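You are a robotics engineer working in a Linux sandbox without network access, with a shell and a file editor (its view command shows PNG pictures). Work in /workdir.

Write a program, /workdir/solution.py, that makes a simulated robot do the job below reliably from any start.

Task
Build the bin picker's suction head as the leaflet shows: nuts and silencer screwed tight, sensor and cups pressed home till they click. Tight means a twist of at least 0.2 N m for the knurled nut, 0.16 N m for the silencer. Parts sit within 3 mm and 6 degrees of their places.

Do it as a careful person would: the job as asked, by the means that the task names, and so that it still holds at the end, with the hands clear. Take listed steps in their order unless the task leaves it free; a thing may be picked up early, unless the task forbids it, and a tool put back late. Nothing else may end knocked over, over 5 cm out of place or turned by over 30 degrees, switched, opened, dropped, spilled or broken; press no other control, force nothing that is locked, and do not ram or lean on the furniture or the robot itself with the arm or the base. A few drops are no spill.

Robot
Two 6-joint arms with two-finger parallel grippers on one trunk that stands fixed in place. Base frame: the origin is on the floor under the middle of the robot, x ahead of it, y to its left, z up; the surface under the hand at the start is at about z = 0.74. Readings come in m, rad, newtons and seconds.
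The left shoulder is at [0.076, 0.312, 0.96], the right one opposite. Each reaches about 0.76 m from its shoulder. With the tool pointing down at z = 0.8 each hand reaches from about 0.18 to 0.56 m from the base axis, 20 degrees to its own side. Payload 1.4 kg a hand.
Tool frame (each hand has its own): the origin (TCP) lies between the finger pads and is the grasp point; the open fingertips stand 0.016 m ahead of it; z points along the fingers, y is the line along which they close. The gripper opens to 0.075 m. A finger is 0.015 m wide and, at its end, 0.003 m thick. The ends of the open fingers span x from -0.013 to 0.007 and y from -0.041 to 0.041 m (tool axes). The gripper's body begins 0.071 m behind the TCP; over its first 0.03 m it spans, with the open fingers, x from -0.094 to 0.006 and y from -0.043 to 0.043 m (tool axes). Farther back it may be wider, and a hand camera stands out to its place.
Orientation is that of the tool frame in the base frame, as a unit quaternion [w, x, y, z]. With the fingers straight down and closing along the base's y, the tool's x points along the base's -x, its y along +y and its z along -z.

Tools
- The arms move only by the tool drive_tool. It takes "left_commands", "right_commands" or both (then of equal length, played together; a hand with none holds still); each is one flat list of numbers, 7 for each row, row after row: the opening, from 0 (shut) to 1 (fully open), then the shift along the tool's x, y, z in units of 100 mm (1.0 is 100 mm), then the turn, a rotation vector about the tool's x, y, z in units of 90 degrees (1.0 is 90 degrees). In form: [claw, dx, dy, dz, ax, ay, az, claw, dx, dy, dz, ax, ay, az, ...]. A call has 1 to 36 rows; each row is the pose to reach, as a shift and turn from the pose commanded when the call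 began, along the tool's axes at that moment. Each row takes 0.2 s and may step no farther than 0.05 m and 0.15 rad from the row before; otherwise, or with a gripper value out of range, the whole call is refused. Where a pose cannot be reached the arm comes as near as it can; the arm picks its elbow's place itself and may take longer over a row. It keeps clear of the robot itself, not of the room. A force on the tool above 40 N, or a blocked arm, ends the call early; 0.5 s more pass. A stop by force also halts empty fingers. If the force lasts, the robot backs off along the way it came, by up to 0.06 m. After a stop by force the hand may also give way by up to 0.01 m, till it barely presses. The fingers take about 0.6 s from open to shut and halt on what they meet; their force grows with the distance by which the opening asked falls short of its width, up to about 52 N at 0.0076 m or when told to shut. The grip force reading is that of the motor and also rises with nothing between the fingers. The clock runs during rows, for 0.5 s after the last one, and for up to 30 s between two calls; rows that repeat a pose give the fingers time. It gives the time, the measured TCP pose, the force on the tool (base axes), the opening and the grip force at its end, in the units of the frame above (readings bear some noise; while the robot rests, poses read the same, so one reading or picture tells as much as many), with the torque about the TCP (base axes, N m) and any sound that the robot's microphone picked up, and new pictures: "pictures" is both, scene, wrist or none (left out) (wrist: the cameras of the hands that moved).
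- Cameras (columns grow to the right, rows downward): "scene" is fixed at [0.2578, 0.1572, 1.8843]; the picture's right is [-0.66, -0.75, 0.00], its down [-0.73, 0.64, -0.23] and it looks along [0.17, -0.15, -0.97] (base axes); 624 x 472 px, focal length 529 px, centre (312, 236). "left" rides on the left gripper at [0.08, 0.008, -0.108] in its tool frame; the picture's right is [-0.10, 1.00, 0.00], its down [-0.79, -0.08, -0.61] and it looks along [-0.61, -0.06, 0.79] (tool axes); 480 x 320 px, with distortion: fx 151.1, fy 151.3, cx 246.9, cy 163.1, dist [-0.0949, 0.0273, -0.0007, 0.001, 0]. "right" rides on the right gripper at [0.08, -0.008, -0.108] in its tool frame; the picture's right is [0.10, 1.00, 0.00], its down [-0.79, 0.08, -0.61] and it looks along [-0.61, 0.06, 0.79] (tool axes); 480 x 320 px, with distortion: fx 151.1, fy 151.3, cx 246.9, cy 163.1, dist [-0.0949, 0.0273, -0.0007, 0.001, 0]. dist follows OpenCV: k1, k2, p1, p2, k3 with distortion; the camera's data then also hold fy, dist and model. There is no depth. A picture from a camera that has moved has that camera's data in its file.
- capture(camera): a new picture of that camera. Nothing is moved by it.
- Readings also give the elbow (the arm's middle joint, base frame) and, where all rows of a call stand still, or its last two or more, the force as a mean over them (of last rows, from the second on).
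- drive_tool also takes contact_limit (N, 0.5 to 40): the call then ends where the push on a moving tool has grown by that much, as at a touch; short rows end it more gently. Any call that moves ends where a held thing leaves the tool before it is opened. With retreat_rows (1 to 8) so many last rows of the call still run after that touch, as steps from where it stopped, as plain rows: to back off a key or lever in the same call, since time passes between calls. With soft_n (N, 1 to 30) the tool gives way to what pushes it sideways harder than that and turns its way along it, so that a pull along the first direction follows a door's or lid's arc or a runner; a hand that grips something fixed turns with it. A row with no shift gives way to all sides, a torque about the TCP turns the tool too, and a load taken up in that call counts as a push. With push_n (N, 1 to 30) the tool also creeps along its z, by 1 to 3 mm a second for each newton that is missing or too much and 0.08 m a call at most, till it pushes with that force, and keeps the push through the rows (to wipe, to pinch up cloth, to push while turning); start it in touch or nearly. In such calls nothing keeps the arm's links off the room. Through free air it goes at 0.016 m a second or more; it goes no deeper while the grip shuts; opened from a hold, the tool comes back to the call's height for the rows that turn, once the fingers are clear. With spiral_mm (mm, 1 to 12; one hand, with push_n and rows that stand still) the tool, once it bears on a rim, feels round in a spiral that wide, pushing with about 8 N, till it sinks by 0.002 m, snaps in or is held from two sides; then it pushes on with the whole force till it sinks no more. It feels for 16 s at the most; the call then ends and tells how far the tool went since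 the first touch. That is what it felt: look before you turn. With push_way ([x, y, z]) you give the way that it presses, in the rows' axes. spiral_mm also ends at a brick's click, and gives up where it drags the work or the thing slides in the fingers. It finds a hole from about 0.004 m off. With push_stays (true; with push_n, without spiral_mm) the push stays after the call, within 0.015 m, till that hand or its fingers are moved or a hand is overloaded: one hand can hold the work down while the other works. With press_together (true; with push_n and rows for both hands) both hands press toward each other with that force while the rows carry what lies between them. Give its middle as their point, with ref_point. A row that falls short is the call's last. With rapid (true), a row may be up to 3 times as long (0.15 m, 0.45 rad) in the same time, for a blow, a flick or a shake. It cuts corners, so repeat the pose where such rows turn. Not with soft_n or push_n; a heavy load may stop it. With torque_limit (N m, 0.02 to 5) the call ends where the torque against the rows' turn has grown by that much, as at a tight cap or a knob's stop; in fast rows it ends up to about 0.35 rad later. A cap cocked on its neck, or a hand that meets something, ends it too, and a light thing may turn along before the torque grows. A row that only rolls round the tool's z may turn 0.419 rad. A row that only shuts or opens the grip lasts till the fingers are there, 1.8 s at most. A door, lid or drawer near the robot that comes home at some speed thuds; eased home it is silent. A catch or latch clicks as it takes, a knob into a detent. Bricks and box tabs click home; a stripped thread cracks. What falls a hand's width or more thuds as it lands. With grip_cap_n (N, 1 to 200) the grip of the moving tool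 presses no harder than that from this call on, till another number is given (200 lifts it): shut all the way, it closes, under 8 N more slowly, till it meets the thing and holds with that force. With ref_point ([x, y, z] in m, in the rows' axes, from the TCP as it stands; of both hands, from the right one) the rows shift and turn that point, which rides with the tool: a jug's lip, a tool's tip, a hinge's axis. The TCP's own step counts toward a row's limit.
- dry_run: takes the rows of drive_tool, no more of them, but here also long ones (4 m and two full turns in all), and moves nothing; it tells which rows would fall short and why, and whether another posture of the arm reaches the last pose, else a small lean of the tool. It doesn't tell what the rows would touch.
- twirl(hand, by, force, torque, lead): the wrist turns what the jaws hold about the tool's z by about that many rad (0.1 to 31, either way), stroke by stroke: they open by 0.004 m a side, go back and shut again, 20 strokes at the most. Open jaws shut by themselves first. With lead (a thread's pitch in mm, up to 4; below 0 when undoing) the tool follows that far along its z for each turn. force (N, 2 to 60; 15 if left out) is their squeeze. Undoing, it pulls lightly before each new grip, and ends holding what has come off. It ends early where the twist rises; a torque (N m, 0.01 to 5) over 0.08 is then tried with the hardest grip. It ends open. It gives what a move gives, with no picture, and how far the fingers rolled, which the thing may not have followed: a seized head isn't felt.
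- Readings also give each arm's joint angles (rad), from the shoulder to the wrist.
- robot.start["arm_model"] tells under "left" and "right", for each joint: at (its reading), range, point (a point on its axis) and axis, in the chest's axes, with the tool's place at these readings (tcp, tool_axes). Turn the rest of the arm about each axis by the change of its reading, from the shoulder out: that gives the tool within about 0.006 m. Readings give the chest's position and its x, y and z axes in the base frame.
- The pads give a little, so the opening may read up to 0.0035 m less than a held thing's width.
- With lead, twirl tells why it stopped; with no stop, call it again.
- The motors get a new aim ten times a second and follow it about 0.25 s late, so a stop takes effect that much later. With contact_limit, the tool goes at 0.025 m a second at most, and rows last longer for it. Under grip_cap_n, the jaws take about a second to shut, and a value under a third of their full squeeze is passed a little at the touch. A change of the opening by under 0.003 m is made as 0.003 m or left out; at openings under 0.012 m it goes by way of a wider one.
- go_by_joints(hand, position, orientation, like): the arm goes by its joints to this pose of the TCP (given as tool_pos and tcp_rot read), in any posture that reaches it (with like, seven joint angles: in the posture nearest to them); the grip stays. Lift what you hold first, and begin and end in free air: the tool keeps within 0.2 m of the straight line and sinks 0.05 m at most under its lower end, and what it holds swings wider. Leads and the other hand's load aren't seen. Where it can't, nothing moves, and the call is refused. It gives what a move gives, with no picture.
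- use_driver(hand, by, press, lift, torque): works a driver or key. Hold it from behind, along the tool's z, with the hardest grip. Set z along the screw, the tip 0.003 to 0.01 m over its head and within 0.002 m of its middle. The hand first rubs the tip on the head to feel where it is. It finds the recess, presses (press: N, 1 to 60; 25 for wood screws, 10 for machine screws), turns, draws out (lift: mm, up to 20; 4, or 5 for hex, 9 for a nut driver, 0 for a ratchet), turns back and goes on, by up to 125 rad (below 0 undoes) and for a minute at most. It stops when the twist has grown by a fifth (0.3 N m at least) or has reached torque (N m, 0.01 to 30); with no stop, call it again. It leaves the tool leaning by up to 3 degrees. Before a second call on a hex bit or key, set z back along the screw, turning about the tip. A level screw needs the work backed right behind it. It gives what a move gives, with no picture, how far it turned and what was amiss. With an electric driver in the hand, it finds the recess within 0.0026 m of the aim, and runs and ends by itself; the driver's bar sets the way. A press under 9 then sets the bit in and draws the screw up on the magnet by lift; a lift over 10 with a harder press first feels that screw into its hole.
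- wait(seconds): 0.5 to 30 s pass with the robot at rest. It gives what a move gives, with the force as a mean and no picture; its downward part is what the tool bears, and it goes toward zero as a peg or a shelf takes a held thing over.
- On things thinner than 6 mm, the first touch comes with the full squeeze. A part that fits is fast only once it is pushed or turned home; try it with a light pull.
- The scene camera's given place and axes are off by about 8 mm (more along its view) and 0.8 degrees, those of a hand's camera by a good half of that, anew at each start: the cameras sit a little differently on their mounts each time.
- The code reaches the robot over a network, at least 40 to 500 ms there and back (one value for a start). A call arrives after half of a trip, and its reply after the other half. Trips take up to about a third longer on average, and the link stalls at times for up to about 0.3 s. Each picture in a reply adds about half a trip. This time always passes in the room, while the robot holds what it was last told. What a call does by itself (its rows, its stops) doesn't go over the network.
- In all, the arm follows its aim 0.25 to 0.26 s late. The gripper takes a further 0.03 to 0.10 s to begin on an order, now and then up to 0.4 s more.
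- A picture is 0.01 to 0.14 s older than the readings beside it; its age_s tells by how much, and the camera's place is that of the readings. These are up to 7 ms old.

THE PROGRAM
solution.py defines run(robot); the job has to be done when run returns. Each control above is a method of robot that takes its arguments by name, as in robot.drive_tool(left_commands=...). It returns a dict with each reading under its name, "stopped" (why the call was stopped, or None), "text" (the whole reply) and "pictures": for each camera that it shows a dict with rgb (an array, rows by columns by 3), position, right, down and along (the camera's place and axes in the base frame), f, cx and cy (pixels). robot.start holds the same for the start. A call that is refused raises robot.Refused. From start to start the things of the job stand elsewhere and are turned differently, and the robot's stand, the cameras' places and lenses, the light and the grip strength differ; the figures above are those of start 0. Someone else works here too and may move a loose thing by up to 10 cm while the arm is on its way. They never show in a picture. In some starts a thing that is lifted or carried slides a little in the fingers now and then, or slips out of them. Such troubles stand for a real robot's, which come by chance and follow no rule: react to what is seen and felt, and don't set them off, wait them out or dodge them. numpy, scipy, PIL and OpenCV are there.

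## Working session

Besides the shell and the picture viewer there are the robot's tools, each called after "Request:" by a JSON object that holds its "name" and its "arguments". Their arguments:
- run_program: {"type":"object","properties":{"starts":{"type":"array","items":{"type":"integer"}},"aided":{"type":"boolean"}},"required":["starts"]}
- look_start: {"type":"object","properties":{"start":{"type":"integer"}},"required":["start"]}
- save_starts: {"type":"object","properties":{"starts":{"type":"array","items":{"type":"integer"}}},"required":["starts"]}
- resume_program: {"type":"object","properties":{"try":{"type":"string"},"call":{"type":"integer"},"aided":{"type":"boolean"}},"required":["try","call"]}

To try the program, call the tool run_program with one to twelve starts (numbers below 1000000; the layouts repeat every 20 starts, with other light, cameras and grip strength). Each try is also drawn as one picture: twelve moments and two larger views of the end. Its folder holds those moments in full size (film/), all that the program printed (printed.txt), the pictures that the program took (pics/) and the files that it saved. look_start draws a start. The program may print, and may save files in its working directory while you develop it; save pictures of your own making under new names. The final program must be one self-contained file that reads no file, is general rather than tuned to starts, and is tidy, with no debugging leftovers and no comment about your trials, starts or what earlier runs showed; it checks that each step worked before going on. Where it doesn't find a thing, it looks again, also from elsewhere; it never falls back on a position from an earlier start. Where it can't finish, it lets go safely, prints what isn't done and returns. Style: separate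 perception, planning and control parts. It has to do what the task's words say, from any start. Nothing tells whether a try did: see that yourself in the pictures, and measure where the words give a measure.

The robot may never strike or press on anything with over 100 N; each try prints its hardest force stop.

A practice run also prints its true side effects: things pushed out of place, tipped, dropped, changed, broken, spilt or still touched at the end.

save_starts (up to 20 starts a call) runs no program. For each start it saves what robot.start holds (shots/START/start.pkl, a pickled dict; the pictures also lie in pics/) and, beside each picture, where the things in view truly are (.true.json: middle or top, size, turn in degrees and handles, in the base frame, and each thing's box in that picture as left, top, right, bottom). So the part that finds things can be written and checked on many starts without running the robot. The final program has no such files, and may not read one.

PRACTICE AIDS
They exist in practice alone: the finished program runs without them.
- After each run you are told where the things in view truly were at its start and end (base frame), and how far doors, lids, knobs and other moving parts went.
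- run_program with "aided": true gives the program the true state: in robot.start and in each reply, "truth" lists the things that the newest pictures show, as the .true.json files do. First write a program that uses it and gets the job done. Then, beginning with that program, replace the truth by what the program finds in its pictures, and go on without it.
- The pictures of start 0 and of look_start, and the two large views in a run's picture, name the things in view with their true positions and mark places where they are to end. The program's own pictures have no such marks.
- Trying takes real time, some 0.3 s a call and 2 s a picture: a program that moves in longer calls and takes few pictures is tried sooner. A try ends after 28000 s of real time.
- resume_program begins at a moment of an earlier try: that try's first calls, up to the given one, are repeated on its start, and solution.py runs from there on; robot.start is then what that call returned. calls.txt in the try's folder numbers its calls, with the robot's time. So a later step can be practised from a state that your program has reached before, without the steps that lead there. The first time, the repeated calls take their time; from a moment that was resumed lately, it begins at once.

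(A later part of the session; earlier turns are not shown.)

```bash
cd /workdir && cat src/e_planning.py src/f_control.py
```

```text
# ======================================================================================
# Planning: what an arm can reach, and with which attitude the hand is clear of the things
# ======================================================================================

class Arm:
    """The arm's kinematics in its working posture (elbow up)."""
    SHOULDER, UPPER, FORE, BEND, WRIST = 20.0, 263.8, 252.2, 0.2402, 74.0
    WRIST_IN_TOOL = np.array([-44.0, 0.0, -166.3])
    STIFFNESS = np.array([75, 72, 70, 13, 10, 10]) * 1000.0     # N mm per rad
    FRICTION = np.array([2.2, 8, 6, 5, 3.5, 2]) / 1000          # rad by which each joint trails its aim

    def __init__(self, start, side):
        self.base = (np.array(start['chest position']) + np.array(start['arm_model'][side]['point'][0]) * [1, 1, 0]) * 1000

    def solve(self, T):
        """The joints' axes, a point on each, and the least angle by which they keep off their limits."""
        wrist, finger = carry(T, self.WRIST_IN_TOOL), T[:3, 2]
        out = (wrist - self.base) * [1, 1, 0]
        out /= norm(out)
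        side = np.cross(UP, out)
        forward = np.cross(finger, side)
        forward /= norm(forward)
        shoulder = self.base + self.SHOULDER * out
        knuckle = wrist + self.WRIST * np.cross(forward, side)
        r, z = (knuckle - shoulder) @ out, knuckle[2] - shoulder[2]
        cosine = (r * r + z * z - self.UPPER ** 2 - self.FORE ** 2) / (2 * self.UPPER * self.FORE)
        fold = np.arccos(np.clip(cosine, -1, 1))
        lift = np.arctan2(r, z) - np.arctan2(self.FORE * np.sin(fold), self.UPPER + self.FORE * np.cos(fold))
        elbow = shoulder + self.UPPER * (np.sin(lift) * out + np.cos(lift) * UP)
        pitch = np.pi - np.arctan2(forward[2], forward @ out) - lift - fold - self.BEND
        roll = np.arctan2(T[:3, 1] @ forward, -T[:3, 0] @ forward)
        stretch = fold - 0.2 if cosine < 1 else -0.2 - (cosine - 1) * 10
        margin = min(stretch, 2.7 - fold, 1.536 - abs(pitch), 2.06 - abs(roll), 2.05 - lift, 1.5 + lift)
        return (np.array([UP, side, side, side, forward, finger]),
                np.array([self.base, shoulder, elbow, knuckle, wrist, wrist]), margin)

    def margin(self, T):
        return self.solve(T)[2]

    def azimuth(self, T):
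        x, y, _ = carry(T, self.WRIST_IN_TOOL) - self.base
        return np.arctan2(y, x)

    def bearing(self, place):
        return np.arctan2(place[1] - self.base[1], place[0] - self.base[0])

    def jacobian(self, T):
        axes, points, _ = self.solve(T)
        return np.r_[np.cross(axes, T[:3, 3] - points).T, axes.T]

    def aim_for(self, T, before, force, point):
        """The aim that brings the soft joints from before to T and makes them exert the force at the point."""
        axes, points, _ = self.solve(T)
        motion = np.linalg.lstsq(self.jacobian(T), difference(T, before), rcond=None)[0]
        angles = (self.FRICTION * np.tanh(motion / self.FRICTION)
                  + (np.cross(point - points, force) * axes).sum(1) / self.STIFFNESS)
        for axis, pivot, angle in zip(axes[::-1], points[::-1], angles[::-1]):
            T = twisted(T, np.r_[0, 0, 0, axis * angle], pivot)
        return T


def gaps(points, things):
    """How near the points come to the table and to each solid of the things (negative inside)."""
    found = [points[:, 2].min() - TABLE]
    for thing in things:
        local = carry(inverse(thing.T), points)
        found += [(local @ shape.planes[:, :3].T + shape.planes[:, 3]).max(1).min()
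                  for shape in thing.shapes if shape.planes is not None]
    return np.array(found)


def span_to(thing, place):
    """How far the place is from the thing's middle line, seen from above."""
    x, y, _ = carry(inverse(thing.T), place)
    return np.hypot(x, max(abs(y) - HALF_LENGTHS.get(thing.kind, 0), 0))


def near(things, place, radius):
    return [thing for thing in things if span_to(thing, place) < radius]


PINCH = np.array([1.0, 0.0, 11.0])


def pinching(place, heading, lean):
    """The tool's pose with the middle of the fingertips' pads at the place."""
    axes = tool_axes(heading, lean)
    return pose(place - axes @ PINCH, axes)


def swing(place, lean, start, end):
    """The tool's poses on its way round the vertical through the place, from one heading to another."""
    n = max(int(np.ceil(abs(end - start) / 0.135)), 1)
    return [pinching(place, heading, lean) for heading in np.linspace(start, end, n + 1)[1:]]


def awkwardness(arm, T, points, obstacles, rise=30):
    """A cost for the hand working at T: near the joints' limits or near the obstacles it is high."""
    margin = min(arm.margin(T), arm.margin(shifted(T, UP * rise)))
    if margin < 0.05:
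        return np.inf
    gap = gaps(carry(T, points), obstacles)
    return (40 * max(0.45 - margin, 0) ** 2 + 0.1 * np.sum(np.maximum(6 - gap, 0) ** 2)
            + 20 * np.sum(np.maximum(1 - gap, 0)))


def best_heading(arm, place, lean, opening, obstacles):
    """The cost and the tool's pose of the best way to pinch at the place with this lean."""
    points, obstacles, options = gripper_points(opening), near(obstacles, place, 150), []
    for swing in np.arange(-90, 91, 10) * DEG:
        T = pinching(place, arm.bearing(place) + swing, lean)
        options.append((awkwardness(arm, T, points, obstacles) + 1.5 * swing ** 2, T))
    return min(options, key=lambda option: option[0])


def plan_transfer(arm, source, target, openings, obstacles):
    """The cost, the tool's pose for taking a round thing, and the lean and heading for leaving it upright."""
    options = []
    for lean in np.arange(15, 49, 3) * DEG:
        (a, A), (b, B) = (best_heading(arm, place, lean, opening, obstacles)
                          for place, opening in zip((source, target), openings))
        options.append((a + b + 4 * lean ** 2, A, lean, [yaw_of(B)]))
    return min(options, key=lambda option: option[0])


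def plan_strokes(arm, place, lean, opening, obstacles):
    """The cost, and the first and last heading, of clockwise strokes about the vertical through the place."""
    points, obstacles = gripper_points(opening), near(obstacles, place, 150)
    headings = arm.bearing(place) + np.arange(70, -71, -10) * DEG
    costs = [awkwardness(arm, pinching(place, heading, lean), points, obstacles) for heading in headings]
    return min((max(costs[i:i + n + 1]) + 25 / n + 0.02 * abs(i + n / 2 - 7), headings[i], headings[i + n])
               for n in range(3, 11) for i in range(len(headings) - n))


def plan_screwing(arm, source, target, opening, obstacles):
    """The cost, the tool's pose for taking a round thing, and the lean and headings for screwing it down."""
    options = []
    for lean in np.arange(18, 49, 3) * DEG:
        (a, grasp), (b, *headings) = (plan(arm, place, lean, opening, obstacles)
                                      for plan, place in ((best_heading, source), (plan_strokes, target)))
        options.append((a + b + 4 * lean ** 2, grasp, lean, headings))
    return min(options, key=lambda option: option[0])


def plan_long_transfer(arm, thing, target, spot, opening, obstacles):
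    """The cost and the tool's pose for pinching a long thing lengthwise, with the fingertips' corners at a spot on it."""
    options, points = [], gripper_points(opening)
    for lean in np.arange(20, 61, 2.5) * DEG:
        axes = tool_axes(0, lean)
        relative = pose(spot - axes @ (FINGER_FRONT, 0, 16), axes)
        cost = sum(awkwardness(arm, T @ relative, points, near(obstacles, T[:3, 3], 250), 45) for T in (thing.T, target))
        options.append((cost + 2 * lean ** 2, thing.T @ relative))
    return min(options, key=lambda option: option[0])


def within_reach(arm, T, margin=0.12):
    """T, or the nearest pose to it on the way to the shoulder that the arm reaches."""
    back = arm.base - T[:3, 3]
    for step in range(0, 200, 5):
        trial = shifted(T, back * [1, 1, 0] / norm(back[:2]) * step)
        if arm.margin(trial) > margin:
            return trial
    return T


def route(arm, start, goal, points, obstacles, room=18):
    """Poses that lead up from the start, over the obstacles and down to the goal."""
    way = [start] + between(start, goal, 25, 0.2)
    height = max(start[2, 3], goal[2, 3])
    while height < 1000 and any(
            gaps(carry(shifted(T, UP * (height - T[2, 3])), points), near(obstacles, T[:3, 3], 220)).min() < room for T in way):
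        height += 8
    over = [within_reach(arm, shifted(T, UP * (height - T[2, 3]))) for T in [start] + between(start, goal, 90, 0.28)]
    return over + [goal]


def hand_points(opening, load=None, grip=None):
    """Points on the hand and on the underside of its load, in the tool frame."""
    points = gripper_points(opening)
    if load is None:
        return points
    half = HALF_LENGTHS.get(load.kind)
    foot = ([(x, y, 0) for x in (-28, 0, 28) for y in np.linspace(-half, half, 17)] if half
            else np.r_[circle(8)[0] * 15, [(0, 0, 0)]])
    return np.r_[points, carry(grip, foot)]


# ======================================================================================
# Control: one hand, where it truly is, and how it moves
# ======================================================================================

class Leg:
    """A stretch of a move: to a true pose (None stays), pressing with a force, with the jaws at an opening."""

    def __init__(self, goal=None, force=None, opening=None, step=45, turn=0.14, rest=0):
        self.goal, self.force, self.opening = goal, force, opening
        self.step, self.turn, self.rest = step, turn, rest


class Drift:
    """Learns, from the camera, how far the hand truly lies from where the motors read it.

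    A Gaussian process: offsets of the joints, the tool and the bench, sag under the arm's weight and the
    first joint's play, plus what nearby poses and recent looks have in common.
    """
    PLAY = 0.0045
    SPREAD = np.r_[[0.02] * 3, [0.035] * 3, [3.0] * 3, [0.03] * 3, [0.015] * 3, 0.001, [4.0] * 3]
    UNIT = np.r_[[1.0] * 3, [0.004] * 3]

    def __init__(self, arm):
        self.arm, self.looks, self.weights = arm, [], np.zeros(0)

    def describe(self, T, lag):
        _, points, _ = self.arm.solve(T)
        J, frame = self.arm.jacobian(T), np.kron(np.eye(2), T[:3, :3])
        lever = np.linalg.norm((carry(T, (-30, 0, -110)) - points[1:4])[:, :2], axis=1) / 400
        features = np.c_[J, frame, J[:, 1:4] * lever, J[:, 0] * lag / self.PLAY * 2, np.eye(6, 3)]
        features = features * self.SPREAD / self.UNIT[:, None]
        return features, np.r_[T[:3, 3], carry(T, (0, 0, -150)), carry(T, (80, 0, 0))], J[:, 0] * lag

    @staticmethod
    def covariance(a, b, looks_apart):
        common = 1.5 ** 2 * np.exp(-0.5 * (norm(a[1] - b[1]) / 150) ** 2)
        common += 0.8 ** 2 * np.exp(-norm(a[1] - b[1]) / 60 - looks_apart / 3)
        return a[0] @ b[0].T + common * np.eye(6)

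    def learn(self, read, lag, true):
        at = self.describe(read, lag)
        self.looks = self.looks[-39:] + [(at, (difference(true, read) - at[2]) / self.UNIT)]
        K = np.block([[self.covariance(a, b, abs(i - j)) for j, (b, _) in enumerate(self.looks)]
                      for i, (a, _) in enumerate(self.looks)])
        self.weights = np.linalg.solve(K + 0.02 * np.eye(len(K)), np.concatenate([seen for _, seen in self.looks]))

    def offset(self, read, lag):
        at = self.describe(read, lag)
        if not self.looks:
            return at[2]
        k = np.hstack([self.covariance(at, b, len(self.looks) - 1 - j) for j, (b, _) in enumerate(self.looks)])
        return at[2] + k @ self.weights * self.UNIT


class Hand:
    FULL = 75.0

    def __init__(self, robot, side):
        self.robot, self.side = robot, side
        self.arm = Arm(robot.start, side)
        self.drift = Drift(self.arm)
        self.lag = 0.0                      # of the first joint's link behind its motor
        self.load, self.grip = None, None   # the held thing and its pose in the tool frame
        self.weight, self.held_width, self.clicks = 0.0, 0.0, 0
        self.take(robot.start)
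        self.aim, self.opening = self.read, self.width
        self.aim_checks = 0
        self.mount = inverse(self.read) @ picture_pose(self.picture)
        self.gain = 1.0

    def take(self, reply, way=None):
        w, x, y, z = reply[self.side + '_tcp_rot']
        self.read = pose(np.array(reply[self.side + '_tool_pos']) * 1000, Rotation.from_quat([x, y, z, w]).as_matrix())
        if way is not None:
            self.lag = self.lag_after([*way, self.read])
        self.reply, self.picture = reply, reply.get('pictures', {}).get(self.side)
        self.width = reply[self.side + '_width'] * 1000
        self.force = np.array(reply.get(self.side + '_mean force', reply[self.side + '_wrist_force']))
        self.moment = np.array(reply[self.side + '_moment'])
        self.clicks += any(sound in str(reply.get('heard')) for sound in ('snap', 'click'))
        self.put(twisted(self.read, self.drift.offset(self.read, self.lag)))

    def put(self, true):
        self.true = true
        if self.load:
            self.load.T = true @ self.grip

    def hold(self, thing, grip, weight):
        self.load, self.grip, self.weight, self.held_width = thing, grip, weight, self.width

    def let_go(self):
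        self.load, self.weight = None, 0.0

    @property
    def emptied(self):
        return self.load is not None and self.width < self.held_width - 7

    def lag_after(self, readings):
        lag = self.lag
        for step in np.diff([self.arm.azimuth(T) for T in readings]):
            lag = np.clip(lag - step, -Drift.PLAY / 2, Drift.PLAY / 2)
        return lag

    def reading_for(self, goal, way=()):
        """What the motors will read when the hand truly is at the goal."""
        wanted = twisted(goal, difference(self.read, self.true))
        for _ in range(2):
            lag = self.lag_after([self.read, *way, wanted])
            wanted = twisted(wanted, difference(goal, twisted(wanted, self.drift.offset(wanted, lag))))
        return wanted

    def follow(self, legs, picture=False, **options):
        """Runs the legs in one go. Returns the reading that the last leg should end with."""
        aims, openings, way = [self.aim], [self.opening], [self.read]
        for leg in legs:
            wanted = way[-1] if leg.goal is None else self.reading_for(leg.goal, way[1:])
            point = carry(wanted @ self.grip, (0, 0, 0)) if self.load else carry(wanted, PINCH)
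            aim = aims[-1] if leg.goal is None and leg.force is None else self.arm.aim_for(
                wanted, way[-1], UP * self.weight + (0 if leg.force is None else np.array(leg.force)), point)
            rows = between(aims[-1], aim, leg.step, leg.turn) + [aim] * leg.rest
            aims, way = aims + rows, way + [wanted]
            openings += [openings[-1] if leg.opening is None else leg.opening] * len(rows)
        for first in range(1, len(aims), 36):
            rows, last = [], min(first + 36, len(aims))
            for T, opening in zip(aims[first:last], openings[first:last]):
                step = inverse(self.aim) @ T
                rows += [np.clip(opening / self.FULL, 0, 1), *(step[:3, 3] / 100), *(rotvec(step[:3, :3]) / (90 * DEG))]
            reply = self.robot.drive_tool(**{self.side + '_commands': [float(x) for x in rows]},
                                          pictures='wrist' if picture and last == len(aims) else 'none', **options)
            self.aim, self.opening = aims[last - 1], openings[last - 1]
            self.take(reply, way[:-1])
            if reply['stopped']:
                self.aim, self.aim_checks = self.read, 0
                raise Trouble(f"the {self.side} arm was stopped: {reply['stopped']}")
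            if self.emptied:
                raise Trouble(f'the {self.load.kind} has left the {self.side} hand')
        return way[-1]

    def travel(self, legs, picture=False):
        """Follows legs that end in free air, where the reading shows how well the aim is known."""
        wanted = self.follow(legs, picture)
        self.aim_checks += 1
        self.aim = twisted(self.aim, difference(self.read, wanted) * max(1 / (self.aim_checks + 0.3), 0.25))

    def view(self, doubt):
        """The newest picture, with the gripper and its load as what hides things in it."""
        riders = [(gripper_solids(self.width), inverse(self.mount))]
        if self.load:
            riders.append((self.load.shapes, inverse(self.mount) @ self.grip))
        view = View(self.picture, self.true @ self.mount, doubt, self.true[:3, 3], self.gain, riders)
        view.reading = self.read, self.lag
        return view

    def seen_at(self, view):
        """Learns from one of its views whose pose has been fitted."""
        true = view.T @ inverse(self.mount)
        self.drift.learn(*view.reading, true)
        self.put(true if view.picture is self.picture else twisted(self.read, self.drift.offset(self.read, self.lag)))
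```

```bash
cd /workdir && cat src/g_job.py; cat dev/devlib.py
```

```text
# ======================================================================================
# The job
# ======================================================================================

class Part:
    """How a kind of thing is held and fitted.

    The jaws pinch it at a height over its foot, where it has a width, with a squeeze. Its foot meets the
    hole or pin at the height mouth on the manifold, is led in by depth and ends at the height seat.
    """

    def __init__(self, pinch, width, squeeze, weight, mouth, depth, seat, finish, twist=0.0):
        self.pinch, self.width, self.squeeze, self.weight = pinch, width, squeeze, weight
        self.mouth, self.depth, self.seat, self.finish, self.twist = mouth, depth, seat, finish, twist


PARTS = {
    'nozzle': Part(36, 13, 25, 0.3, PORT_TOP, 6, DECK - 16, 'drop'),
    'filter': Part(24, 18, 25, 0.0, DECK, 5, DECK - 16, 'drop'),
    'gasket': Part(0.3, 19, 200, 0.5, STUD_TOP, 19, DECK, 'drop'),
    'plate': Part(22.5, 49, 200, 2.5, STUD_TOP, 26, DECK + 4, 'drop'),
    'nut': Part(13, 28, 25, 0.2, STUD_TOP, 2.5, DECK + 20, 'screw', 0.2),
    'silencer': Part(31, 32, 25, 0.2, PORT_TOP, 1.5, DECK, 'screw', 0.16),
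    'sensor': Part(40, 18, 200, 0.3, DECK, 5, DECK - 16, 'press'),
    'small cup': Part(32, 27, 25, 0.0, DECK + 34, 2.5, DECK + 24, 'press'),
    'large cup': Part(32, 36, 25, 0.0, DECK + 34, 2.5, DECK + 24, 'press'),
}
LEAFLET = [('nozzle', PORT), *[('filter', y) for y in POCKETS[::-1]], ('gasket', 0), ('plate', 0),
           *[('nut', y) for y in STUDS[::-1]], ('silencer', PORT), ('sensor', SOCKET),
           ('small cup', -20), ('small cup', 20), ('large cup', -60), ('large cup', 60)]
# Where a thing is tried in turn, along the hand's heading and across it, from where its hole should be.
PECKS = ((0, 0), (0, 0), (1.3, 0), (-1.3, 0), (2.6, 0), (-2.6, 0), (0.6, 1.1), (-0.6, -1.1), (-0.6, 1.1), (0.6, -1.1),
         (3.9, 0), (-3.9, 0), (2, 1.1), (-2, -1.1), (-2, 1.1), (2, -1.1))
# Places to look from with the left hand (the right one mirrors them): x, y, heading and lean in degrees.
STATIONS = ((435, 100, -20, 18), (450, 320, 0, 18))
MORE_STATIONS = ((560, 340, -70, 20), (545, 160, -25, 30), (340, 140, -20, 0), (400, 440, 20, 15))


class Way:
    """A plan for one hand to move a thing: its cost, the grasp, and the lean and headings at the far end."""

    def __init__(self, hand, cost, grasp, lean=None, headings=None):
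        self.hand, self.cost, self.grasp, self.lean, self.headings = hand, cost, grasp, lean, headings

    @property
    def heading(self):
        return None if self.headings is None else np.mean(self.headings)


class Job:
    EASY = 9.0      # the cost up to which a plan is taken without weighing others

    def __init__(self, robot):
        self.robot = robot
        self.hands = [Hand(robot, 'left'), Hand(robot, 'right')]
        self.bench = Bench()
        self.to_do = list(LEAFLET)

    def on_manifold(self, y, z):
        return self.bench.one('manifold').T @ pose((0, y, z))

    def other_hand(self, hand):
        return self.hands[hand is self.hands[0]]

    # ---- moving ----------------------------------------------------------------------

    def station(self, hand, x, y, heading, lean):
        side = np.sign(hand.arm.base[1])
        return within_reach(hand.arm, pose((x, side * y, TABLE + 210), tool_axes(side * heading * DEG, lean * DEG)))

    def park(self, hand):
        goal = self.station(hand, 340, 420, 10, 15)
        if norm(hand.true[:3, 3] - goal[:3, 3]) > 50:
            self.move(hand, goal, picture=False)

    def move(self, hand, goal, opening=None, picture=True):
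        """Up, over the things and down to the goal."""
        points = hand_points(opening or hand.width, hand.load, hand.grip)
        start = shifted(hand.true, UP * 16) if hand.true[2, 3] < TABLE + 150 else hand.true
        way = route(hand.arm, start, goal, points, self.bench.others(hand.load))
        legs = [Leg(start, step=8)] + [Leg(T, opening=opening) for T in way[:-1]] + [Leg(goal, opening=opening, step=20, rest=1)]
        hand.travel(legs, picture)

    def go(self, hand, goal, opening=None):
        self.park(self.other_hand(hand))
        self.move(hand, goal, opening)

    def settle(self, hand, goal, look, within, tries):
        """Moves to the goal (a function, as looks refine it) till the camera shows the hand there."""
        for _ in range(tries):
            hand.follow([Leg(goal(), step=6, rest=1)], picture=True)
            look()
            off = difference(hand.true, goal())
            if norm(off[:2]) < within[0] and abs(off[2]) < within[1] and norm(off[3:]) < 1.2 * DEG:
                return

    # ---- looking ---------------------------------------------------------------------

    def survey(self):
        """Calibrates both hand cameras and maps the bench."""
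        views, pictures = {}, {}
        for hand in self.hands:
            self.move(hand, self.station(hand, 340, 420, 10, 15), Hand.FULL)
            hand.gain = table_gain([hand.view((0,) * 6)])
            pictures[hand] = [hand.picture]
            hand.mount = fit_mount(pictures[hand], hand.mount, hand.width, hand.gain)
        for stations in (STATIONS, MORE_STATIONS):
            for hand in self.hands:
                for station in stations:
                    self.go(hand, self.station(hand, *station))
                    views[hand.view((8, 8, 8, 0.05, 0.05, 0.05))] = hand
                    pictures[hand].append(hand.picture)
                hand.mount = fit_mount(pictures[hand], hand.mount, hand.width, hand.gain)
            placed = self.bench.survey(list(views))
            if all(self.bench.all(kind) for kind in FIXTURES):
                break
        else:
            raise Trouble('the manifold, the rack and the tray are not all to be seen')
        for view in placed:
            views[view].seen_at(view)
        self.search()

    def search(self, place=None):
        """Looks from one station after another, first over the place, till nothing is missing."""
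        stations = [(hand, self.station(hand, *station)) for station in (*MORE_STATIONS[:1], *STATIONS, *MORE_STATIONS[1:])
                    for hand in self.hands]
        if place is not None:
            hand = min(self.hands, key=lambda hand: norm(hand.arm.base - place))
            heading = hand.arm.bearing(place)
            over = pose(np.r_[place[:2], TABLE + 170] - rot(UP * heading)[:, 0] * 40, tool_axes(heading, 20 * DEG))
            stations = [(hand, within_reach(hand.arm, over))] + sorted(stations, key=lambda pair: norm(pair[1][:3, 3] - place))
        views = []
        for hand, T in stations:
            if not self.bench.missing():
                return
            self.go(hand, T, Hand.FULL)
            if self.bench.look(hand):
                views = views[-2:] + [self.bench.last_view]
                self.bench.seek(views)
        if self.bench.missing():
            raise Trouble(f"the {' and the '.join(self.bench.missing())} cannot be found")

    def lose(self, thing, why):
        self.bench.things.remove(thing)
        raise Lost(f'the {thing.kind} {why}', thing.place)

    def sight(self, hand, thing, doubt):
        """Locates a standing thing afresh. Returns how well it showed."""
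        floor = thing.place[2]
        shown = self.bench.look(hand, {thing: (doubt, doubt, 0.4, 0, 0, 0.006 * doubt * thing.long)}).get(thing, 0)
        thing.T = shifted(thing.T, UP * (floor - thing.place[2]))
        return shown

    def look_with_load(self, hand):
        self.bench.look(hand)
        if hand.load.long:
            grip, shown = self.bench.inspect_load(hand, (2, 0.3, 2, 0.02, 0.04, 0.02))
        else:
            grip, shown = self.bench.inspect_load(hand, (0.2, 0.2, 1.5, 0, 0.005, 0))
        if shown < 0.6:
            slid, shown_slid = self.bench.inspect_load(hand, (3, 0.5, 6, 0.02, 0.15, 0.02), (12, 8, 5, 3, 2, 1.5))
            if shown_slid > shown + 0.2:
                grip, shown = slid, shown_slid
        if shown > 0.4:
            hand.grip = grip
            hand.put(hand.true)
        return shown

    # ---- choosing a way --------------------------------------------------------------

    def plan_way(self, hand, thing, foot, screwed=False):
        part, obstacles = PARTS[thing.kind], self.bench.others(thing)
        if thing.long:
            obstacles = [other for other in obstacles if other.kind != 'filter']
            return Way(hand, *plan_long_transfer(hand.arm, thing, foot, UP * part.pinch, part.width + 16, obstacles))
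        source, target = thing.place + UP * part.pinch, foot[:3, 3] + UP * part.pinch
        if screwed:
            return Way(hand, *plan_screwing(hand.arm, source, target, part.width + 13, obstacles))
        return Way(hand, *plan_transfer(hand.arm, source, target, (part.width + 13, part.width + 8), obstacles))

    def best_way(self, thing, foot, screwed=False):
        ways = []
        for hand in sorted(self.hands, key=lambda hand: norm(hand.arm.base - (foot[:3, 3] + thing.place) / 2)):
            if not ways or ways[0].cost > self.EASY:
                ways.append(self.plan_way(hand, thing, foot, screwed))
        return min(ways, key=lambda way: way.cost)

    def free_spot(self, thing):
        """A clear place on the table that both hands reach."""
        def cost(spot):
            crowding = sum(max(90 - span_to(other, spot), 0) for other in self.bench.others(thing))
            return norm(spot[:2] - (400, 0)) + 4 * crowding
        return pose(min((np.array([x, y, TABLE]) for x in range(340, 470, 15) for y in range(-150, 151, 15)), key=cost))

    # ---- taking and leaving ----------------------------------------------------------

    def pick(self, way, thing):
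        hand, part = way.hand, PARTS[thing.kind]
        relative, hover = inverse(thing.T) @ way.grasp, 8 * (thing.kind == 'gasket')
        self.go(hand, shifted(way.grasp, UP * 30), part.width + (16 if thing.long else 13))
        if self.sight(hand, thing, 4) < 0.3:
            self.lose(thing, 'is not where it was')
        self.settle(hand, lambda: shifted(thing.T @ relative, UP * hover), lambda: self.sight(hand, thing, 0.8), (1.7, 2), 3)
        if hover:
            hand.follow([Leg(thing.T @ relative, -UP * 2, step=3, rest=1)])
        hand.follow([Leg(opening=0, rest=3)], picture=True, grip_cap_n=part.squeeze)
        self.sight(hand, thing, 2 if thing.long else 0.5)
        if abs(hand.width - part.width + 1.2) > 3:
            raise Trouble(f'the jaws closed to {hand.width:.0f} mm on the {thing.kind}')
        grip = inverse(hand.true) @ thing.T
        pinch = carry(grip, (0, 0, part.pinch))
        hand.hold(thing, twisted(grip, np.r_[0, -pinch[1], 0, np.cross(grip[:3, 2], grip[:3, 2] * [1, 0, 1])], pinch), part.weight)
        thing.rest = thing.T

    def holding_at(self, hand, foot, heading=None):
        """The tool's pose that puts the load's foot at a pose; a round load may be turned to the heading."""
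        T = foot @ inverse(hand.grip)
        return T if heading is None else turned(T, wrap(heading - yaw_of(T)), foot[:3, 3])

    def release(self, hand, room):
        """Eases off, opens the jaws and lifts the hand clear."""
        hand.let_go()
        hand.follow([Leg(hand.true, step=15, rest=1), Leg(opening=hand.width + room, rest=2),
                     Leg(shifted(hand.true, UP * 28), step=10, rest=1)], picture=True)

    def set_down(self, hand, foot, heading):
        thing = hand.load
        self.go(hand, self.holding_at(hand, shifted(foot, UP * 15), heading))
        self.look_with_load(hand)
        hand.follow([Leg(self.holding_at(hand, shifted(foot, -UP * 2), heading), step=3, rest=1)])
        thing.T = foot
        self.release(hand, 16 if thing.long else 20)
        if self.sight(hand, thing, 4) < 0.3:
            self.lose(thing, 'does not stand where it was set down')

    def fetch(self, thing, foot, screwed):
        """Takes the thing with a hand that can bring it to the foot; the other hand may first move it nearer."""
        way = self.best_way(thing, foot, screwed)
        if way.cost > self.EASY and not thing.long:
            spot = self.free_spot(thing)
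            first, second = self.best_way(thing, spot), self.best_way(Thing(thing.kind, spot), foot, screwed)
            if max(first.cost, second.cost) < way.cost - 3:
                self.pick(first, thing)
                self.set_down(first.hand, spot, first.heading)
                way = self.best_way(thing, foot, screwed)
        if way.cost == np.inf:
            raise Trouble(f'the {thing.kind} is out of reach')
        self.pick(way, thing)
        return way

    # ---- fitting ---------------------------------------------------------------------

    def enter(self, hand, mouth, heading, depth):
        """Brings the load's foot depth below the mouth (a pose) of its hole or pin, pecking till it finds it."""
        def at(height):
            return self.holding_at(hand, shifted(mouth, UP * height + aside), heading)

        def sunk():
            self.look_with_load(hand)
            return mouth[2, 3] - hand.load.place[2]

        aside, push = np.zeros(3), -UP * (2 if hand.load.long else 2.5)
        self.go(hand, at(20))
        self.look_with_load(hand)
        for along, across in PECKS:
            aside = rot(UP * yaw_of(hand.true)) @ (along, across, 0)
            self.settle(hand, lambda: at(6), lambda: self.look_with_load(hand), (1.3, 4), 2)
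            hand.follow([Leg(at(-1), step=2.5), Leg(at(-2), push, step=4, rest=1)], picture=True)
            reached = sunk()
            if reached > min(1.2, depth / 2):
                for stage in (min(depth, 10), depth):
                    if reached < stage - 1:
                        hand.follow([Leg(at(-stage), push * (stage <= 10), step=4, rest=1)], picture=True)
                        reached = sunk()
                if reached > min(depth - 1, 9):
                    return
            hand.follow([Leg(shifted(hand.true, UP * 14), step=6)])
        raise Trouble(f'the {hand.load.kind} does not go in')

    def press_home(self, hand, seat, heading):
        clicks = hand.clicks
        for force in (3, 12, 17, 21, 24, 27):
            hand.follow([Leg(self.holding_at(hand, seat, heading), -UP * force, step=8, rest=2)])
            if hand.clicks > clicks:
                return
        raise Trouble(f'the {hand.load.kind} does not click home')

    def screw_down(self, way, seat):
        """Turns the held thing, which stands on its thread, stroke by stroke till it is tight."""
        hand, thing, (first, last) = way.hand, way.hand.load, way.headings
        part, loose = PARTS[thing.kind], {thing: (0, 0, 3, 0, 0, 0)}
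        grip = seat[:3, 3] + UP * (part.pinch + 1)

        def turn(start, end, force=None, place=grip):
            return [Leg(T, force, turn=0.149) for T in swing(place, way.lean, start, end)] + [Leg(rest=1)]

        def go_back(heading):
            return [Leg(hand.true), Leg(opening=part.width + 11, rest=1), *turn(yaw_of(hand.true), heading)]

        hand.follow(turn(way.heading, last, -UP * 2.5, np.r_[grip[:2], carry(hand.true, PINCH)[2]]), picture=True)
        self.bench.look(hand)
        hand.let_go()
        thing.T, thing.fitted = pose(np.r_[grip[:2], thing.place[2]]), True
        drags = []
        for stroke in range(45):
            hand.follow(go_back(first), picture=stroke % 4 == 0)
            if stroke % 4 == 0:
                self.bench.look(hand, loose)
            hand.follow([Leg(opening=0, rest=3), *turn(first, last, -UP * 2 * (stroke < 5))], grip_cap_n=35)
            thing.T = shifted(thing.T, -UP * min(1.25 * (first - last) / (2 * np.pi), thing.place[2] - seat[2, 3]))
            drags.append(hand.moment[2])
            drag = max(np.median(drags), 0) if len(drags) > 2 else 0.05
            if hand.moment[2] < drag + 0.12:
                continue
            heading = way.heading + 20 * DEG
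            hand.follow([*go_back(heading), Leg(opening=0, rest=3)], picture=True, grip_cap_n=200)
            self.bench.look(hand, loose)
            twists = []
            for step in range(10):
                hand.follow(turn(heading - step * 4 * DEG, heading - (step + 1) * 4 * DEG))
                twists.append(hand.moment[2] - drag)
                if twists[-1] > part.twist + 0.1:
                    return
            if np.median(twists[-4:]) > part.twist + 0.04:
                return
        raise Trouble(f'the {thing.kind} does not get tight')

    def check_seat(self, hand, thing, seat):
        """Makes sure from the picture that the thing which the hand has just left sits at its seat."""
        doubt = (0.6, 0.6, 3, 0.01, 0.01, 0.005) if thing.long else (0.4, 0.4, 3, 0, 0, 0)
        for rise in (0, 35):
            if rise:
                hand.follow([Leg(within_reach(hand.arm, shifted(hand.true, UP * rise)), step=20, rest=1)], picture=True)
            thing.T = seat
            if self.bench.look(hand, {thing: doubt}).get(thing, 0) > 0.4 and thing.place[2] < seat[2, 3] + 2:
                thing.T, thing.fitted = pose(np.r_[thing.place[:2], seat[2, 3]], rot(UP * yaw_of(thing.T))), True
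                return
        self.lose(thing, 'does not sit in its place')

    def fit_part(self, kind, y):
        part = PARTS[kind]
        seat, mouth = self.on_manifold(y, part.seat), self.on_manifold(y, part.mouth)
        places = sorted(place for other, place in self.to_do if other == kind)
        thing = sorted((thing for thing in self.bench.all(kind) if not thing.fitted), key=lambda thing: thing.place[1])[places.index(y)]
        way = self.fetch(thing, shifted(mouth, -UP * (part.depth + 1)) if part.finish == 'drop' else seat, part.finish == 'screw')
        self.enter(way.hand, mouth, way.heading, part.depth)
        if part.finish == 'press':
            self.press_home(way.hand, seat, way.heading)
        if part.finish == 'screw':
            self.screw_down(way, seat)
        self.release(way.hand, 14 if thing.long else 10)
        self.check_seat(way.hand, thing, seat)

    # ---- the whole -------------------------------------------------------------------

    def recover(self, place=None):
        """Frees the hands and finds again what has gone astray."""
        for hand in self.hands:
            thing = hand.load
            if hand.emptied:
                place = thing.place
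                self.bench.things.remove(thing)
                hand.let_go()
            elif thing:
                hand.follow([Leg(shifted(hand.true, UP * 25), step=6)])
                self.set_down(hand, thing.rest if thing.long else self.free_spot(thing), None if thing.long else yaw_of(hand.true))
            elif hand.opening == 0:
                self.release(hand, 12)
        self.search(place)

    def build(self):
        self.survey()
        setbacks = 0
        while self.to_do:
            try:
                self.fit_part(*self.to_do[0])
                self.to_do.pop(0)
                setbacks = 0
            except Trouble as trouble:
                print(f'Trying again, as {trouble}.')
                setbacks += 1
                if setbacks > 3:
                    raise
                self.recover(getattr(trouble, 'place', None))
        for hand in self.hands:
            self.park(hand)
# ---- dev helpers
import pickle,time,os,sys,traceback
np.set_printoptions(suppress=True,linewidth=220,formatter={'float':lambda x:f'{x:.1f}'})
LOG=[];LOOKS=[]
NAMES={'filter cartridge':'filter','ejector nozzle':'nozzle','gasket':'gasket','cup plate':'plate','knurled nut':'nut','silencer':'silencer','proximity sensor':'sensor','large suction cup':'large cup','small suction cup':'small cup'}
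class Spy:
    def __init__(s,robot):
        s.r=robot;s.start=robot.start;s.Refused=robot.Refused;s.n=0;s.last=robot.start;s.truth=robot.start.get('truth');s.t0=time.time()
        s.keep('start',{},robot.start)
    job=None
    def snap(s):
        if s.job: SNAPS[s.n]=pickle.dumps(s.job)
    def keep(s,name,kw,r):
        LOG.append((name,kw,{k:({c:{a:b for a,b in p.items() if a!='rgb'} for c,p in v.items()} if k=='pictures' else v) for k,v in r.items()},time.time()-s.t0))
        for c,p in r.get('pictures',{}).items(): p['call']=s.n;p['cam']=c
    def __getattr__(s,name):
        f=getattr(s.r,name)
        def g(**kw):
            s.snap();s.n+=1;r=f(**kw);s.last=r;s.keep(name,kw,r)
            if r.get('truth') and r.get('pictures'): s.truth=r['truth']
            return r
        return g
def true_of(robot,thing):
    ts=[t for t in (robot.truth or []) if NAMES.get(t['name'])==thing.kind]
    if not ts: return None
    c=carry(thing.T,(0,0,thing.height/2))
    t=min(ts,key=lambda t:norm(np.array(t['centre'])*1e3-c))
    return np.array(t['centre'])*1e3,c,t
def tell(robot,hand,tag,thing=None,goal=None):
    s=f'[{robot.n}] {hand.side[0]} {tag} w={hand.width:.1f} F={hand.force} Mz={hand.moment[2]:.2f}'
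    if goal is not None:
        d=difference(hand.true,goal);s+=f' off={d[:3]} {d[3:]/DEG}'
    if thing is not None and hand.picture is not None:
        r=true_of(robot,thing)
        if r: s+=f' TRUE={r[0].round().astype(int)} {r[2]["tilt"]}/{r[2]["yaw"]:.0f} e-t={r[1]-r[0]}'
    if robot.last.get('stopped'): s+=' STOP '+str(robot.last['stopped'])
    print(s)
def truth_bench(robot,truth):
    b=Bench()
    for t in truth:
        k=NAMES.get(t['name'])
        if k: b.things.append(Thing(k,pose([t['centre'][0]*1e3,t['centre'][1]*1e3,t['foot_top_z'][0]*1e3],rot(UP*(t['yaw']+90)*DEG))))
    o=b.one('nozzle').place-[476,-222,744]
    for k,p in(('manifold',(565.8,49.8)),('rack',(476,-285)),('tray',(476,385))): b.things.append(Thing(k,pose(np.r_[p,TABLE]+o)))
    for t in b.things:
        if t.kind in('filter','nozzle','sensor'): t.home=b.one('rack')
        if 'cup' in t.kind: t.home=b.one('tray')
    return b
_look=Bench.look
def look(self,hand,anchor,loose=None):
    pred=hand.true;t0=time.time()
    rec=dict(call=hand.picture['call'],side=hand.side,pic={k:v for k,v in hand.picture.items() if k!='rgb'},pred=pred,read=hand.read,lag=hand.lag,mount=hand.mount,gain=hand.gain,width=hand.width,grip=hand.grip,load=self.things.index(hand.load) if hand.load else None,
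             things=[(t.kind,t.T,self.things.index(t.home) if t.home else None) for t in self.things],anchor=self.things.index(anchor),loose={self.things.index(t):d for t,d in (loose or {}).items()})
    LOOKS.append(rec)
    r=_look(self,hand,anchor,loose);rec['true']=hand.true
    d=difference(hand.true,pred)
    if VERBOSE: print(f'   look {rec["call"]} {anchor.kind} q={r[anchor]:.2f} surprise={d[:3]} {d[3:]/DEG}',*[f'{t.kind}:{r[t]:.2f}' for t in loose or {}],f'{time.time()-t0:.2f}s')
    return r
Bench.look=look
VERBOSE=True
def save(): ROBOT.snap();pickle.dump((LOG,LOOKS),open('log.pkl','wb'));pickle.dump(SNAPS,open('snaps.pkl','wb'))
_follow=Hand.follow
def follow(self,legs,picture=False,**o):
    try: return _follow(self,legs,picture,**o)
    finally:
        self.goal=next((l.goal for l in legs[::-1] if l.goal is not None),None);self.who=sys._getframe(1).f_code.co_name
        if self.who=='travel': self.who=sys._getframe(2).f_code.co_name
        if not picture: tell(self.robot,self,self.who,None,self.goal)
        snd=[l for l in self.reply['text'].splitlines() if not l.startswith(('left_','right_','chest','time_s','right joints','left joints'))]
        if snd: print('      TEXT',snd)
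Hand.follow=follow
_look2=Bench.look
def look2(self,hand,anchor,loose=None):
    global VERBOSE
    VERBOSE=False;pred=hand.true
    r=_look2(self,hand,anchor,loose)
    tell(hand.robot,hand,getattr(hand,'who','')+f' q={r[anchor]:.2f} sur={difference(hand.true,pred)[:3]} '+' '.join(f'{t.kind}:{r[t]:.2f}' for t in loose or {}),hand.load or next(iter(loose or {}),None),getattr(hand,'goal',None))
    return r
Bench.look=look2
import types
_m=types.ModuleType('core');sys.modules['core']=_m
for _n,_c in list(globals().items()):
    if isinstance(_c,type) and _c.__module__==__name__: _c.__module__='core';setattr(_m,_n,_c)
Hand.__getstate__=lambda h:{k:v for k,v in h.__dict__.items() if k not in('robot','reply','picture')}
Job.__getstate__=lambda h:{k:v for k,v in h.__dict__.items() if k not in('robot',)}
_names={id(v):k for k,v in MODELS.items()}
Thing.__getstate__=lambda t:dict(t.__dict__,shapes=_names.get(id(t.shapes),t.shapes))
def _ss(t,d): t.__dict__.update(d);t.shapes=MODELS[d['shapes']] if isinstance(d['shapes'],str) else d['shapes']
Thing.__setstate__=_ss
SNAPS={}
def mark(name): print(f'######## {name} call {ROBOT.n} t={ROBOT.last["time_s"]:.0f}')
def restore(robot,run,call):
    job=pickle.loads(pickle.load(open(f'/workdir/runs/{run}/snaps.pkl','rb'))[call]);robot.n=call;LOG[0][1]['n0']=call
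    for p in robot.start.get('pictures',{}).values(): p['call']=call
    for h in(job.left,job.right): h.robot=robot;h.reply=robot.start;h.picture=robot.start.get('pictures',{}).get(h.side)
    job.robot=robot;robot.job=job
    return job
def truth_job(robot,start):
    robot.job=job=Job(robot);job.bench=b=truth_bench(robot,pickle.load(open(f'/workdir/dev/truth{start%20}.pkl','rb')))
    for h,s in((job.left,1),(job.right,-1)):
        pics=[h.picture];h.travel([Leg(pose((400,300*s,930),tool_axes(-10*DEG*s,15*DEG)),rest=1)],True);pics.append(h.picture)
        h.mount=fit_mount(pics,h.mount,h.width,1.0);b.look(h,b.one('tray' if s>0 else 'rack'))
        if s>0: job.park(h)
    return job
def start_no(): return int(os.getcwd().split('start')[-1].split('_')[0])
def run(robot):
    global ROBOT
    ROBOT=robot=Spy(robot)
    try: exp(robot)
    except Exception: traceback.print_exc(file=sys.stdout)
    finally: save()

_lwl=Job.look_with_load
def lwl(self,hand):
    g=hand.grip;q=_lwl(self,hand);d=difference(hand.true@hand.grip,hand.true@g)
    r=true_of(hand.robot,hand.load)
    print(f'      load q={q:.2f} moved={d[:3]} {d[3:]/DEG} foot={hand.load.place} rv={rotvec(hand.load.T[:3,:3])/DEG}',f'e-t={r[1]-r[0]}' if r else '')
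    return q
Job.look_with_load=lwl
```

```bash
cd /workdir && cat dev/replay.py dev/p1.py dev/s2.py dev/s3.py sheet.py; ls runs/017_start5 runs/017_start5/pics | head -40; python3 -c "
import json;print(json.dumps(json.load(open('shots/5/pics/000_scene.true.json')))[:1500])"
```

```text
import sys,glob,pickle,cv2,numpy as np,types
sys.path.insert(0,'/workdir/dev')
from core import *
np.set_printoptions(suppress=True,linewidth=220,formatter={"float":lambda x:f"{x:.1f}"},legacy="1.25")
class Run:
    def __init__(s,d):
        s.d=d if d.startswith('/') else '/workdir/runs/'+d
        s.LOG,s.LOOKS=pickle.load(open(s.d+'/log.pkl','rb'))[:2]
        s.n0=s.LOG[0][1].get('n0',0);s.files={}
        for cam in('left','right','scene'):
            fs=sorted(glob.glob(f'{s.d}/pics/*_{cam}.png'),key=lambda f:int(f.split('/')[-1].split('_')[0]))
            cs=[i+s.n0 for i,l in enumerate(s.LOG) if cam in l[2].get('pictures',{})]
            for c,f in zip(cs[::-1],fs[::-1]): s.files[c,cam]=f
    def reply(s,call): return s.LOG[call-s.n0][2]
    def picture(s,call,cam):
        return dict(s.reply(call)['pictures'][cam],rgb=cv2.imread(s.files[call,cam])[...,::-1].copy())
    def rec(s,call): return [r for r in s.LOOKS if r['call']==call][-1]
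    def scene(s,r,key='true'):
        b=Bench();b.things=[Thing(k,T) for k,T,h in r['things']]
        for t,(k,T,h) in zip(b.things,r['things']): t.home=None if h is None else b.things[h]
        h=Hand.__new__(Hand);h.side=r['side'];h.picture=s.picture(r['call'],r['side'])
        h.mount,h.gain,h.width,h.grip,h.read,h.lag=[r[k] for k in('mount','gain','width','grip','read','lag')]
        h.load=None if r['load'] is None else b.things[r['load']]
        h.drift=types.SimpleNamespace(looks=[0,0,0],learn=lambda*a:None);h.put(r.get(key,r['pred']))
        return b,h,b.things[r['anchor']],{b.things[i]:d for i,d in r['loose'].items()}
def overlay(view,things,scale=3,box=None,others=()):
    im=np.clip(view.image,0,255).astype(np.uint8)[...,::-1]
    im=cv2.resize(im,None,fx=scale,fy=scale,interpolation=cv2.INTER_CUBIC)
    e=Edges(view,things,others);o,sh=e.seek(1.5)
    for p,a,b in zip(e.pixels,o,sh):
        cv2.circle(im,tuple(np.round((p+0.5)*scale*16-8).astype(int)),16,(0,255,0) if b>5 and abs(a)<0.8 else(255,0,255),-1,cv2.LINE_AA,4)
    if 'dist' in view.picture: im=im[::-1,::-1]
    if box: im=im[box[1]*scale:box[3]*scale,box[0]*scale:box[2]*scale]
    return np.ascontiguousarray(im)
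def grid(ims,cols,out='/workdir/v/c.png'):
    ims=list(ims)
    while len(ims)%cols: ims.append(ims[0]*0)
    cv2.imwrite(out,np.vstack([np.hstack(ims[i:i+cols]) for i in range(0,len(ims),cols)]))
def show(run,calls,cols=2,scale=2,box=None,draw=True):
    ims=[]
    for c in calls:
        b,h,a,l=run.scene(run.rec(c));v=h.view((0,)*6)
        if h.load: v.riders=v.riders[:1]
        im=overlay(v,b.things if draw else [],scale,box);cv2.putText(im,str(c),(3,14),0,0.5,(0,255,255),1);ims.append(im)
    grid(ims,cols)
if __name__=='__main__':
    show(Run(sys.argv[1]),[abs(int(a)) for a in sys.argv[5:]],int(sys.argv[2]),int(sys.argv[3]),eval(sys.argv[4]),not sys.argv[5].startswith('-'))
from replay import *
import time
NAMES={'filter cartridge':'filter','ejector nozzle':'nozzle','gasket':'gasket','cup plate':'plate','knurled nut':'nut','silencer':'silencer','proximity sensor':'sensor','large suction cup':'large cup','small suction cup':'small cup'}
def tjob(s):
    class Rb: start=pickle.load(open(f'/workdir/shots/{s}/start.pkl','rb'))
    job=Job(Rb);b=job.bench
    for t in pickle.load(open(f'/workdir/dev/truth{s}.pkl','rb')):
        k=NAMES.get(t['name'])
        if k: b.things.append(Thing(k,pose([t['centre'][0]*1e3,t['centre'][1]*1e3,t['foot_top_z'][0]*1e3],rot(UP*(t['yaw']+90)*DEG))))
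    o=np.array([50,-50,0])*(s==16)
    for k,p in(('manifold',(565.8,49.8)),('rack',(476,-285)),('tray',(476,385))): b.things.append(Thing(k,pose(np.r_[p,TABLE]+o)))
    return job
def desc(w): return f"{w.hand.side[0]} c={w.cost:.1f} ln={np.degrees(np.arccos(-w.grasp[2,2])):.0f} h={yaw_of(w.grasp)/DEG:.0f}>{'' if w.headings is None else np.degrees(w.headings).round().astype(int).tolist()}"
if __name__=='__main__':
  for s in map(int,sys.argv[1:]):
    job=tjob(s);b=job.bench;t0=time.time();o=[]
    while job.to_do:
        kind,y=job.to_do[0];part=PARTS[kind];seat,mouth=job.on_manifold(y,part.seat),job.on_manifold(y,part.mouth)
        places=sorted(p for k,p in job.to_do if k==kind);c=sorted((t for t in b.all(kind) if not t.fitted),key=lambda t:t.place[1])
        if len(c)==len(places):
          thing=c[places.index(y)]
          foot=shifted(mouth,-UP*(part.depth+1)) if part.finish=='drop' else seat;sc=part.finish=='screw'
          if s in(0,16) or sc:
            w=job.best_way(thing,foot,sc);x=f'{kind}{thing.place[:2].astype(int).tolist()} {desc(w)}'
            if w.cost>job.EASY and not thing.long:
                spot=job.free_spot(thing);x+=f' RELAY {spot[:2,3].astype(int).tolist()} {desc(job.best_way(thing,spot))} | {desc(job.best_way(Thing(kind,spot),foot,sc))}'
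            o.append(x)
          thing.T,thing.fitted=seat,True
        job.to_do.pop(0)
    print(s,f'{time.time()-t0:.0f}s',*o,sep='\n   ' if s in(0,16) else ' ;; ')
from replay import *
def views_of(run):
    r=Run(run);st=r.reply(0);vs=[];hands={}
    class Rb: start=dict(st,pictures={c:r.picture(0,c) for c in('left','right','scene')})
    for side in('left','right'):
        h=Hand(Rb,side);calls=[c for (c,cam) in sorted(r.files) if cam==side and c>0];reps=[dict(r.reply(c),pictures={side:r.picture(c,side)}) for c in calls]
        def mk():
            out=[]
            for rep in reps: h.take(rep);out.append(h.view((10,10,10,.05,.05,.05)))
            return out
        h.gain=table_gain(mk());h.mount=fit_mount([x['pictures'][side] for x in reps],h.mount,h.width,h.gain);hands[side]=h;vs+=mk()
    p=r.picture(3,'scene');v=View(p,picture_pose(p));vs.append(View(p,picture_pose(p),(8,8,12,.014,.014,.014),gain=table_gain([v])))
    return vs,hands
if __name__=='__main__':
    ims=[]
    for s in(5,9,16,18):
        vs,hands=views_of(f'017_start{s}');print(s,[h.gain for h in hands.values()],[h.mount[:3,3] for h in hands.values()])
        for v in(vs[0],vs[1],vs[4],vs[6]):
            c=Chart(v);im=(np.array(list(PALETTE.values()))[c.labels]*c.known[...,None]).astype(np.uint8)[...,::-1]
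            ims.append(np.ascontiguousarray(im.transpose(1,0,2)[::-1,::-1]))
    grid(ims,4)
from s2 import *
import time
NAMES={'filter cartridge':'filter','ejector nozzle':'nozzle','gasket':'gasket','cup plate':'plate','knurled nut':'nut','silencer':'silencer','proximity sensor':'sensor','large suction cup':'large cup','small suction cup':'small cup'}
def score(b,s):
    truth=pickle.load(open(f'/workdir/dev/truth{s%20}.pkl','rb'));o=np.array([50,-50,0])*(s%20==16)
    M=pose(np.array([565.5,49.5,740])+o);G=M@inverse(b.one('manifold').T);out=[]
    ts=[(NAMES[t['name']],np.array(t['centre'])*1e3) for t in truth if t['name'] in NAMES]+[('rack',np.array([476,-285,740])+o),('tray',np.array([476,385,740])+o)]
    for t in b.things[1:]:
        d=min([carry(G,t.place)[:2]-p[:2] for k,p in ts if k==t.kind],key=norm);out.append(f'{t.kind[:3]}({d[0]:.0f},{d[1]:.0f})')
    print('  gauge',b.one('manifold').place-M[:3,3],round(yaw_of(b.one('manifold').T)/DEG,1),'missing',b.missing(),*out)
import core
_fit=core.fit
def fit2(views,things,doubts,*a,**k):
    r=_fit(views,things,doubts,*a,**k)
    if k.get('steady'): SEEN.setdefault(things[0].kind,[]).append((round(share(r[things[0]],25),2),*map(int,things[0].place[:2])))
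    return r
core.fit=fit2;SEEN={}
if __name__=='__main__':
  for s in map(int,sys.argv[2:]):
    vs,hands=views_of(f'{sys.argv[1]}_start{s}');t0=time.time();b=Bench();print('== start',s)
    p=b.survey([vs[i] for i in(0,1,3,4,6)]);print(len(p),time.time()-t0);score(b,s)
    for k,v in SEEN.items():
      if k not in('gasket','large cup','plate','small cup'): print('   ',k,*sorted(v)[::-1][:6])
    SEEN.clear()
import sys,cv2,numpy as np,glob
def sheet(fs,out='v/c.png',cols=3,s=1.3,box=None):
    ims=[]
    for f in fs:
        im=cv2.imread(f)
        if 'scene' not in f: im=im[::-1,::-1]
        if box: im=im[box[1]:box[3],box[0]:box[2]]
        im=cv2.resize(np.ascontiguousarray(im),None,fx=s,fy=s,interpolation=cv2.INTER_CUBIC)
        if ims and im.shape!=ims[0].shape: im=cv2.resize(im,ims[0].shape[1::-1])
        cv2.putText(im,f.split('/')[-1][:-4],(3,14),0,0.5,(0,255,255),1);ims.append(im)
    while len(ims)%cols: ims.append(ims[0]*0)
    cv2.imwrite(out,np.vstack([np.hstack(ims[i:i+cols]) for i in range(0,len(ims),cols)]))
if __name__=='__main__':
    d=sys.argv[1];cols=int(sys.argv[2]);s=float(sys.argv[3]);box=eval(sys.argv[4])
    fs=[f for a in sys.argv[5:] for f in sorted(glob.glob(f'{d}/pics/{a}*.png'))]
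    sheet(fs,'v/c.png',cols,s,box)
runs/017_start5:
calls.txt
film
film.png
log.pkl
pics
printed.txt
snaps.pkl
solution.py

runs/017_start5/pics:
000_left.json
000_left.png
000_right.json
000_right.png
000_scene.json
000_scene.png
003_scene.json
003_scene.png
004_left.json
004_left.png
005_left.json
005_left.png
006_left.json
006_left.png
009_right.json
009_right.png
011_right.json
011_right.png
012_right.json
012_right.png
{"time_s": 0.0, "things": [{"name": "filter cartridge", "centre": [0.476, -0.18, 0.757], "size": [0.018, 0.018, 0.026], "yaw": -90.0, "tilt": 0, "foot_top_z": [0.744, 0.77], "box": [388, 334, 397, 345]}, {"name": "filter cartridge", "centre": [0.476, -0.264, 0.757], "size": [0.018, 0.018, 0.026], "yaw": -90.0, "tilt": 0, "foot_top_z": [0.744, 0.77], "box": [411, 366, 421, 376]}, {"name": "filter cartridge", "centre": [0.476, -0.306, 0.757], "size": [0.018, 0.018, 0.026], "yaw": -90.0, "tilt": 0, "foot_top_z": [0.744, 0.77], "box": [424, 382, 434, 392]}, {"name": "filter cartridge", "centre": [0.476, -0.39, 0.757], "size": [0.018, 0.018, 0.026], "yaw": -90.0, "tilt": 0, "foot_top_z": [0.744, 0.77], "box": [449, 415, 459, 425]}, {"name": "ejector nozzle", "centre": [0.476, -0.222, 0.764], "size": [0.013, 0.013, 0.04], "yaw": -90.0, "tilt": 0, "foot_top_z": [0.744, 0.784], "box": [401, 350, 409, 359]}, {"name": "gasket", "centre": [0.581, -0.305, 0.756], "size": [0.24, 0.056, 0.004], "yaw": -90.0, "tilt": 0, "foot_top_z": [0.754, 0.758], "box": [421, 307, 513, 412]}, {"name": "cup plate", "centre": [0.581, 0.405, 0.769], "size": [0.24, 0.056, 0.03], "yaw": -90.0, "tilt": 0, "foot_top_z": [0.754, 0.784], "box": [246, 87, 319, 168]}, {"name": "knurled nut", "centre": [0.416, 0.11, 0.748], "size": [0.028, 0.028, 0.016], "yaw": -90.0, "tilt": 0, "foot_top_z":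 [0.74, 0.756], "box": [289, 249, 301, 261]}, {"name": "knurled nut", "centre": [0.608, 0.207, 0.748], "size": [0.028, 0.028, 
```

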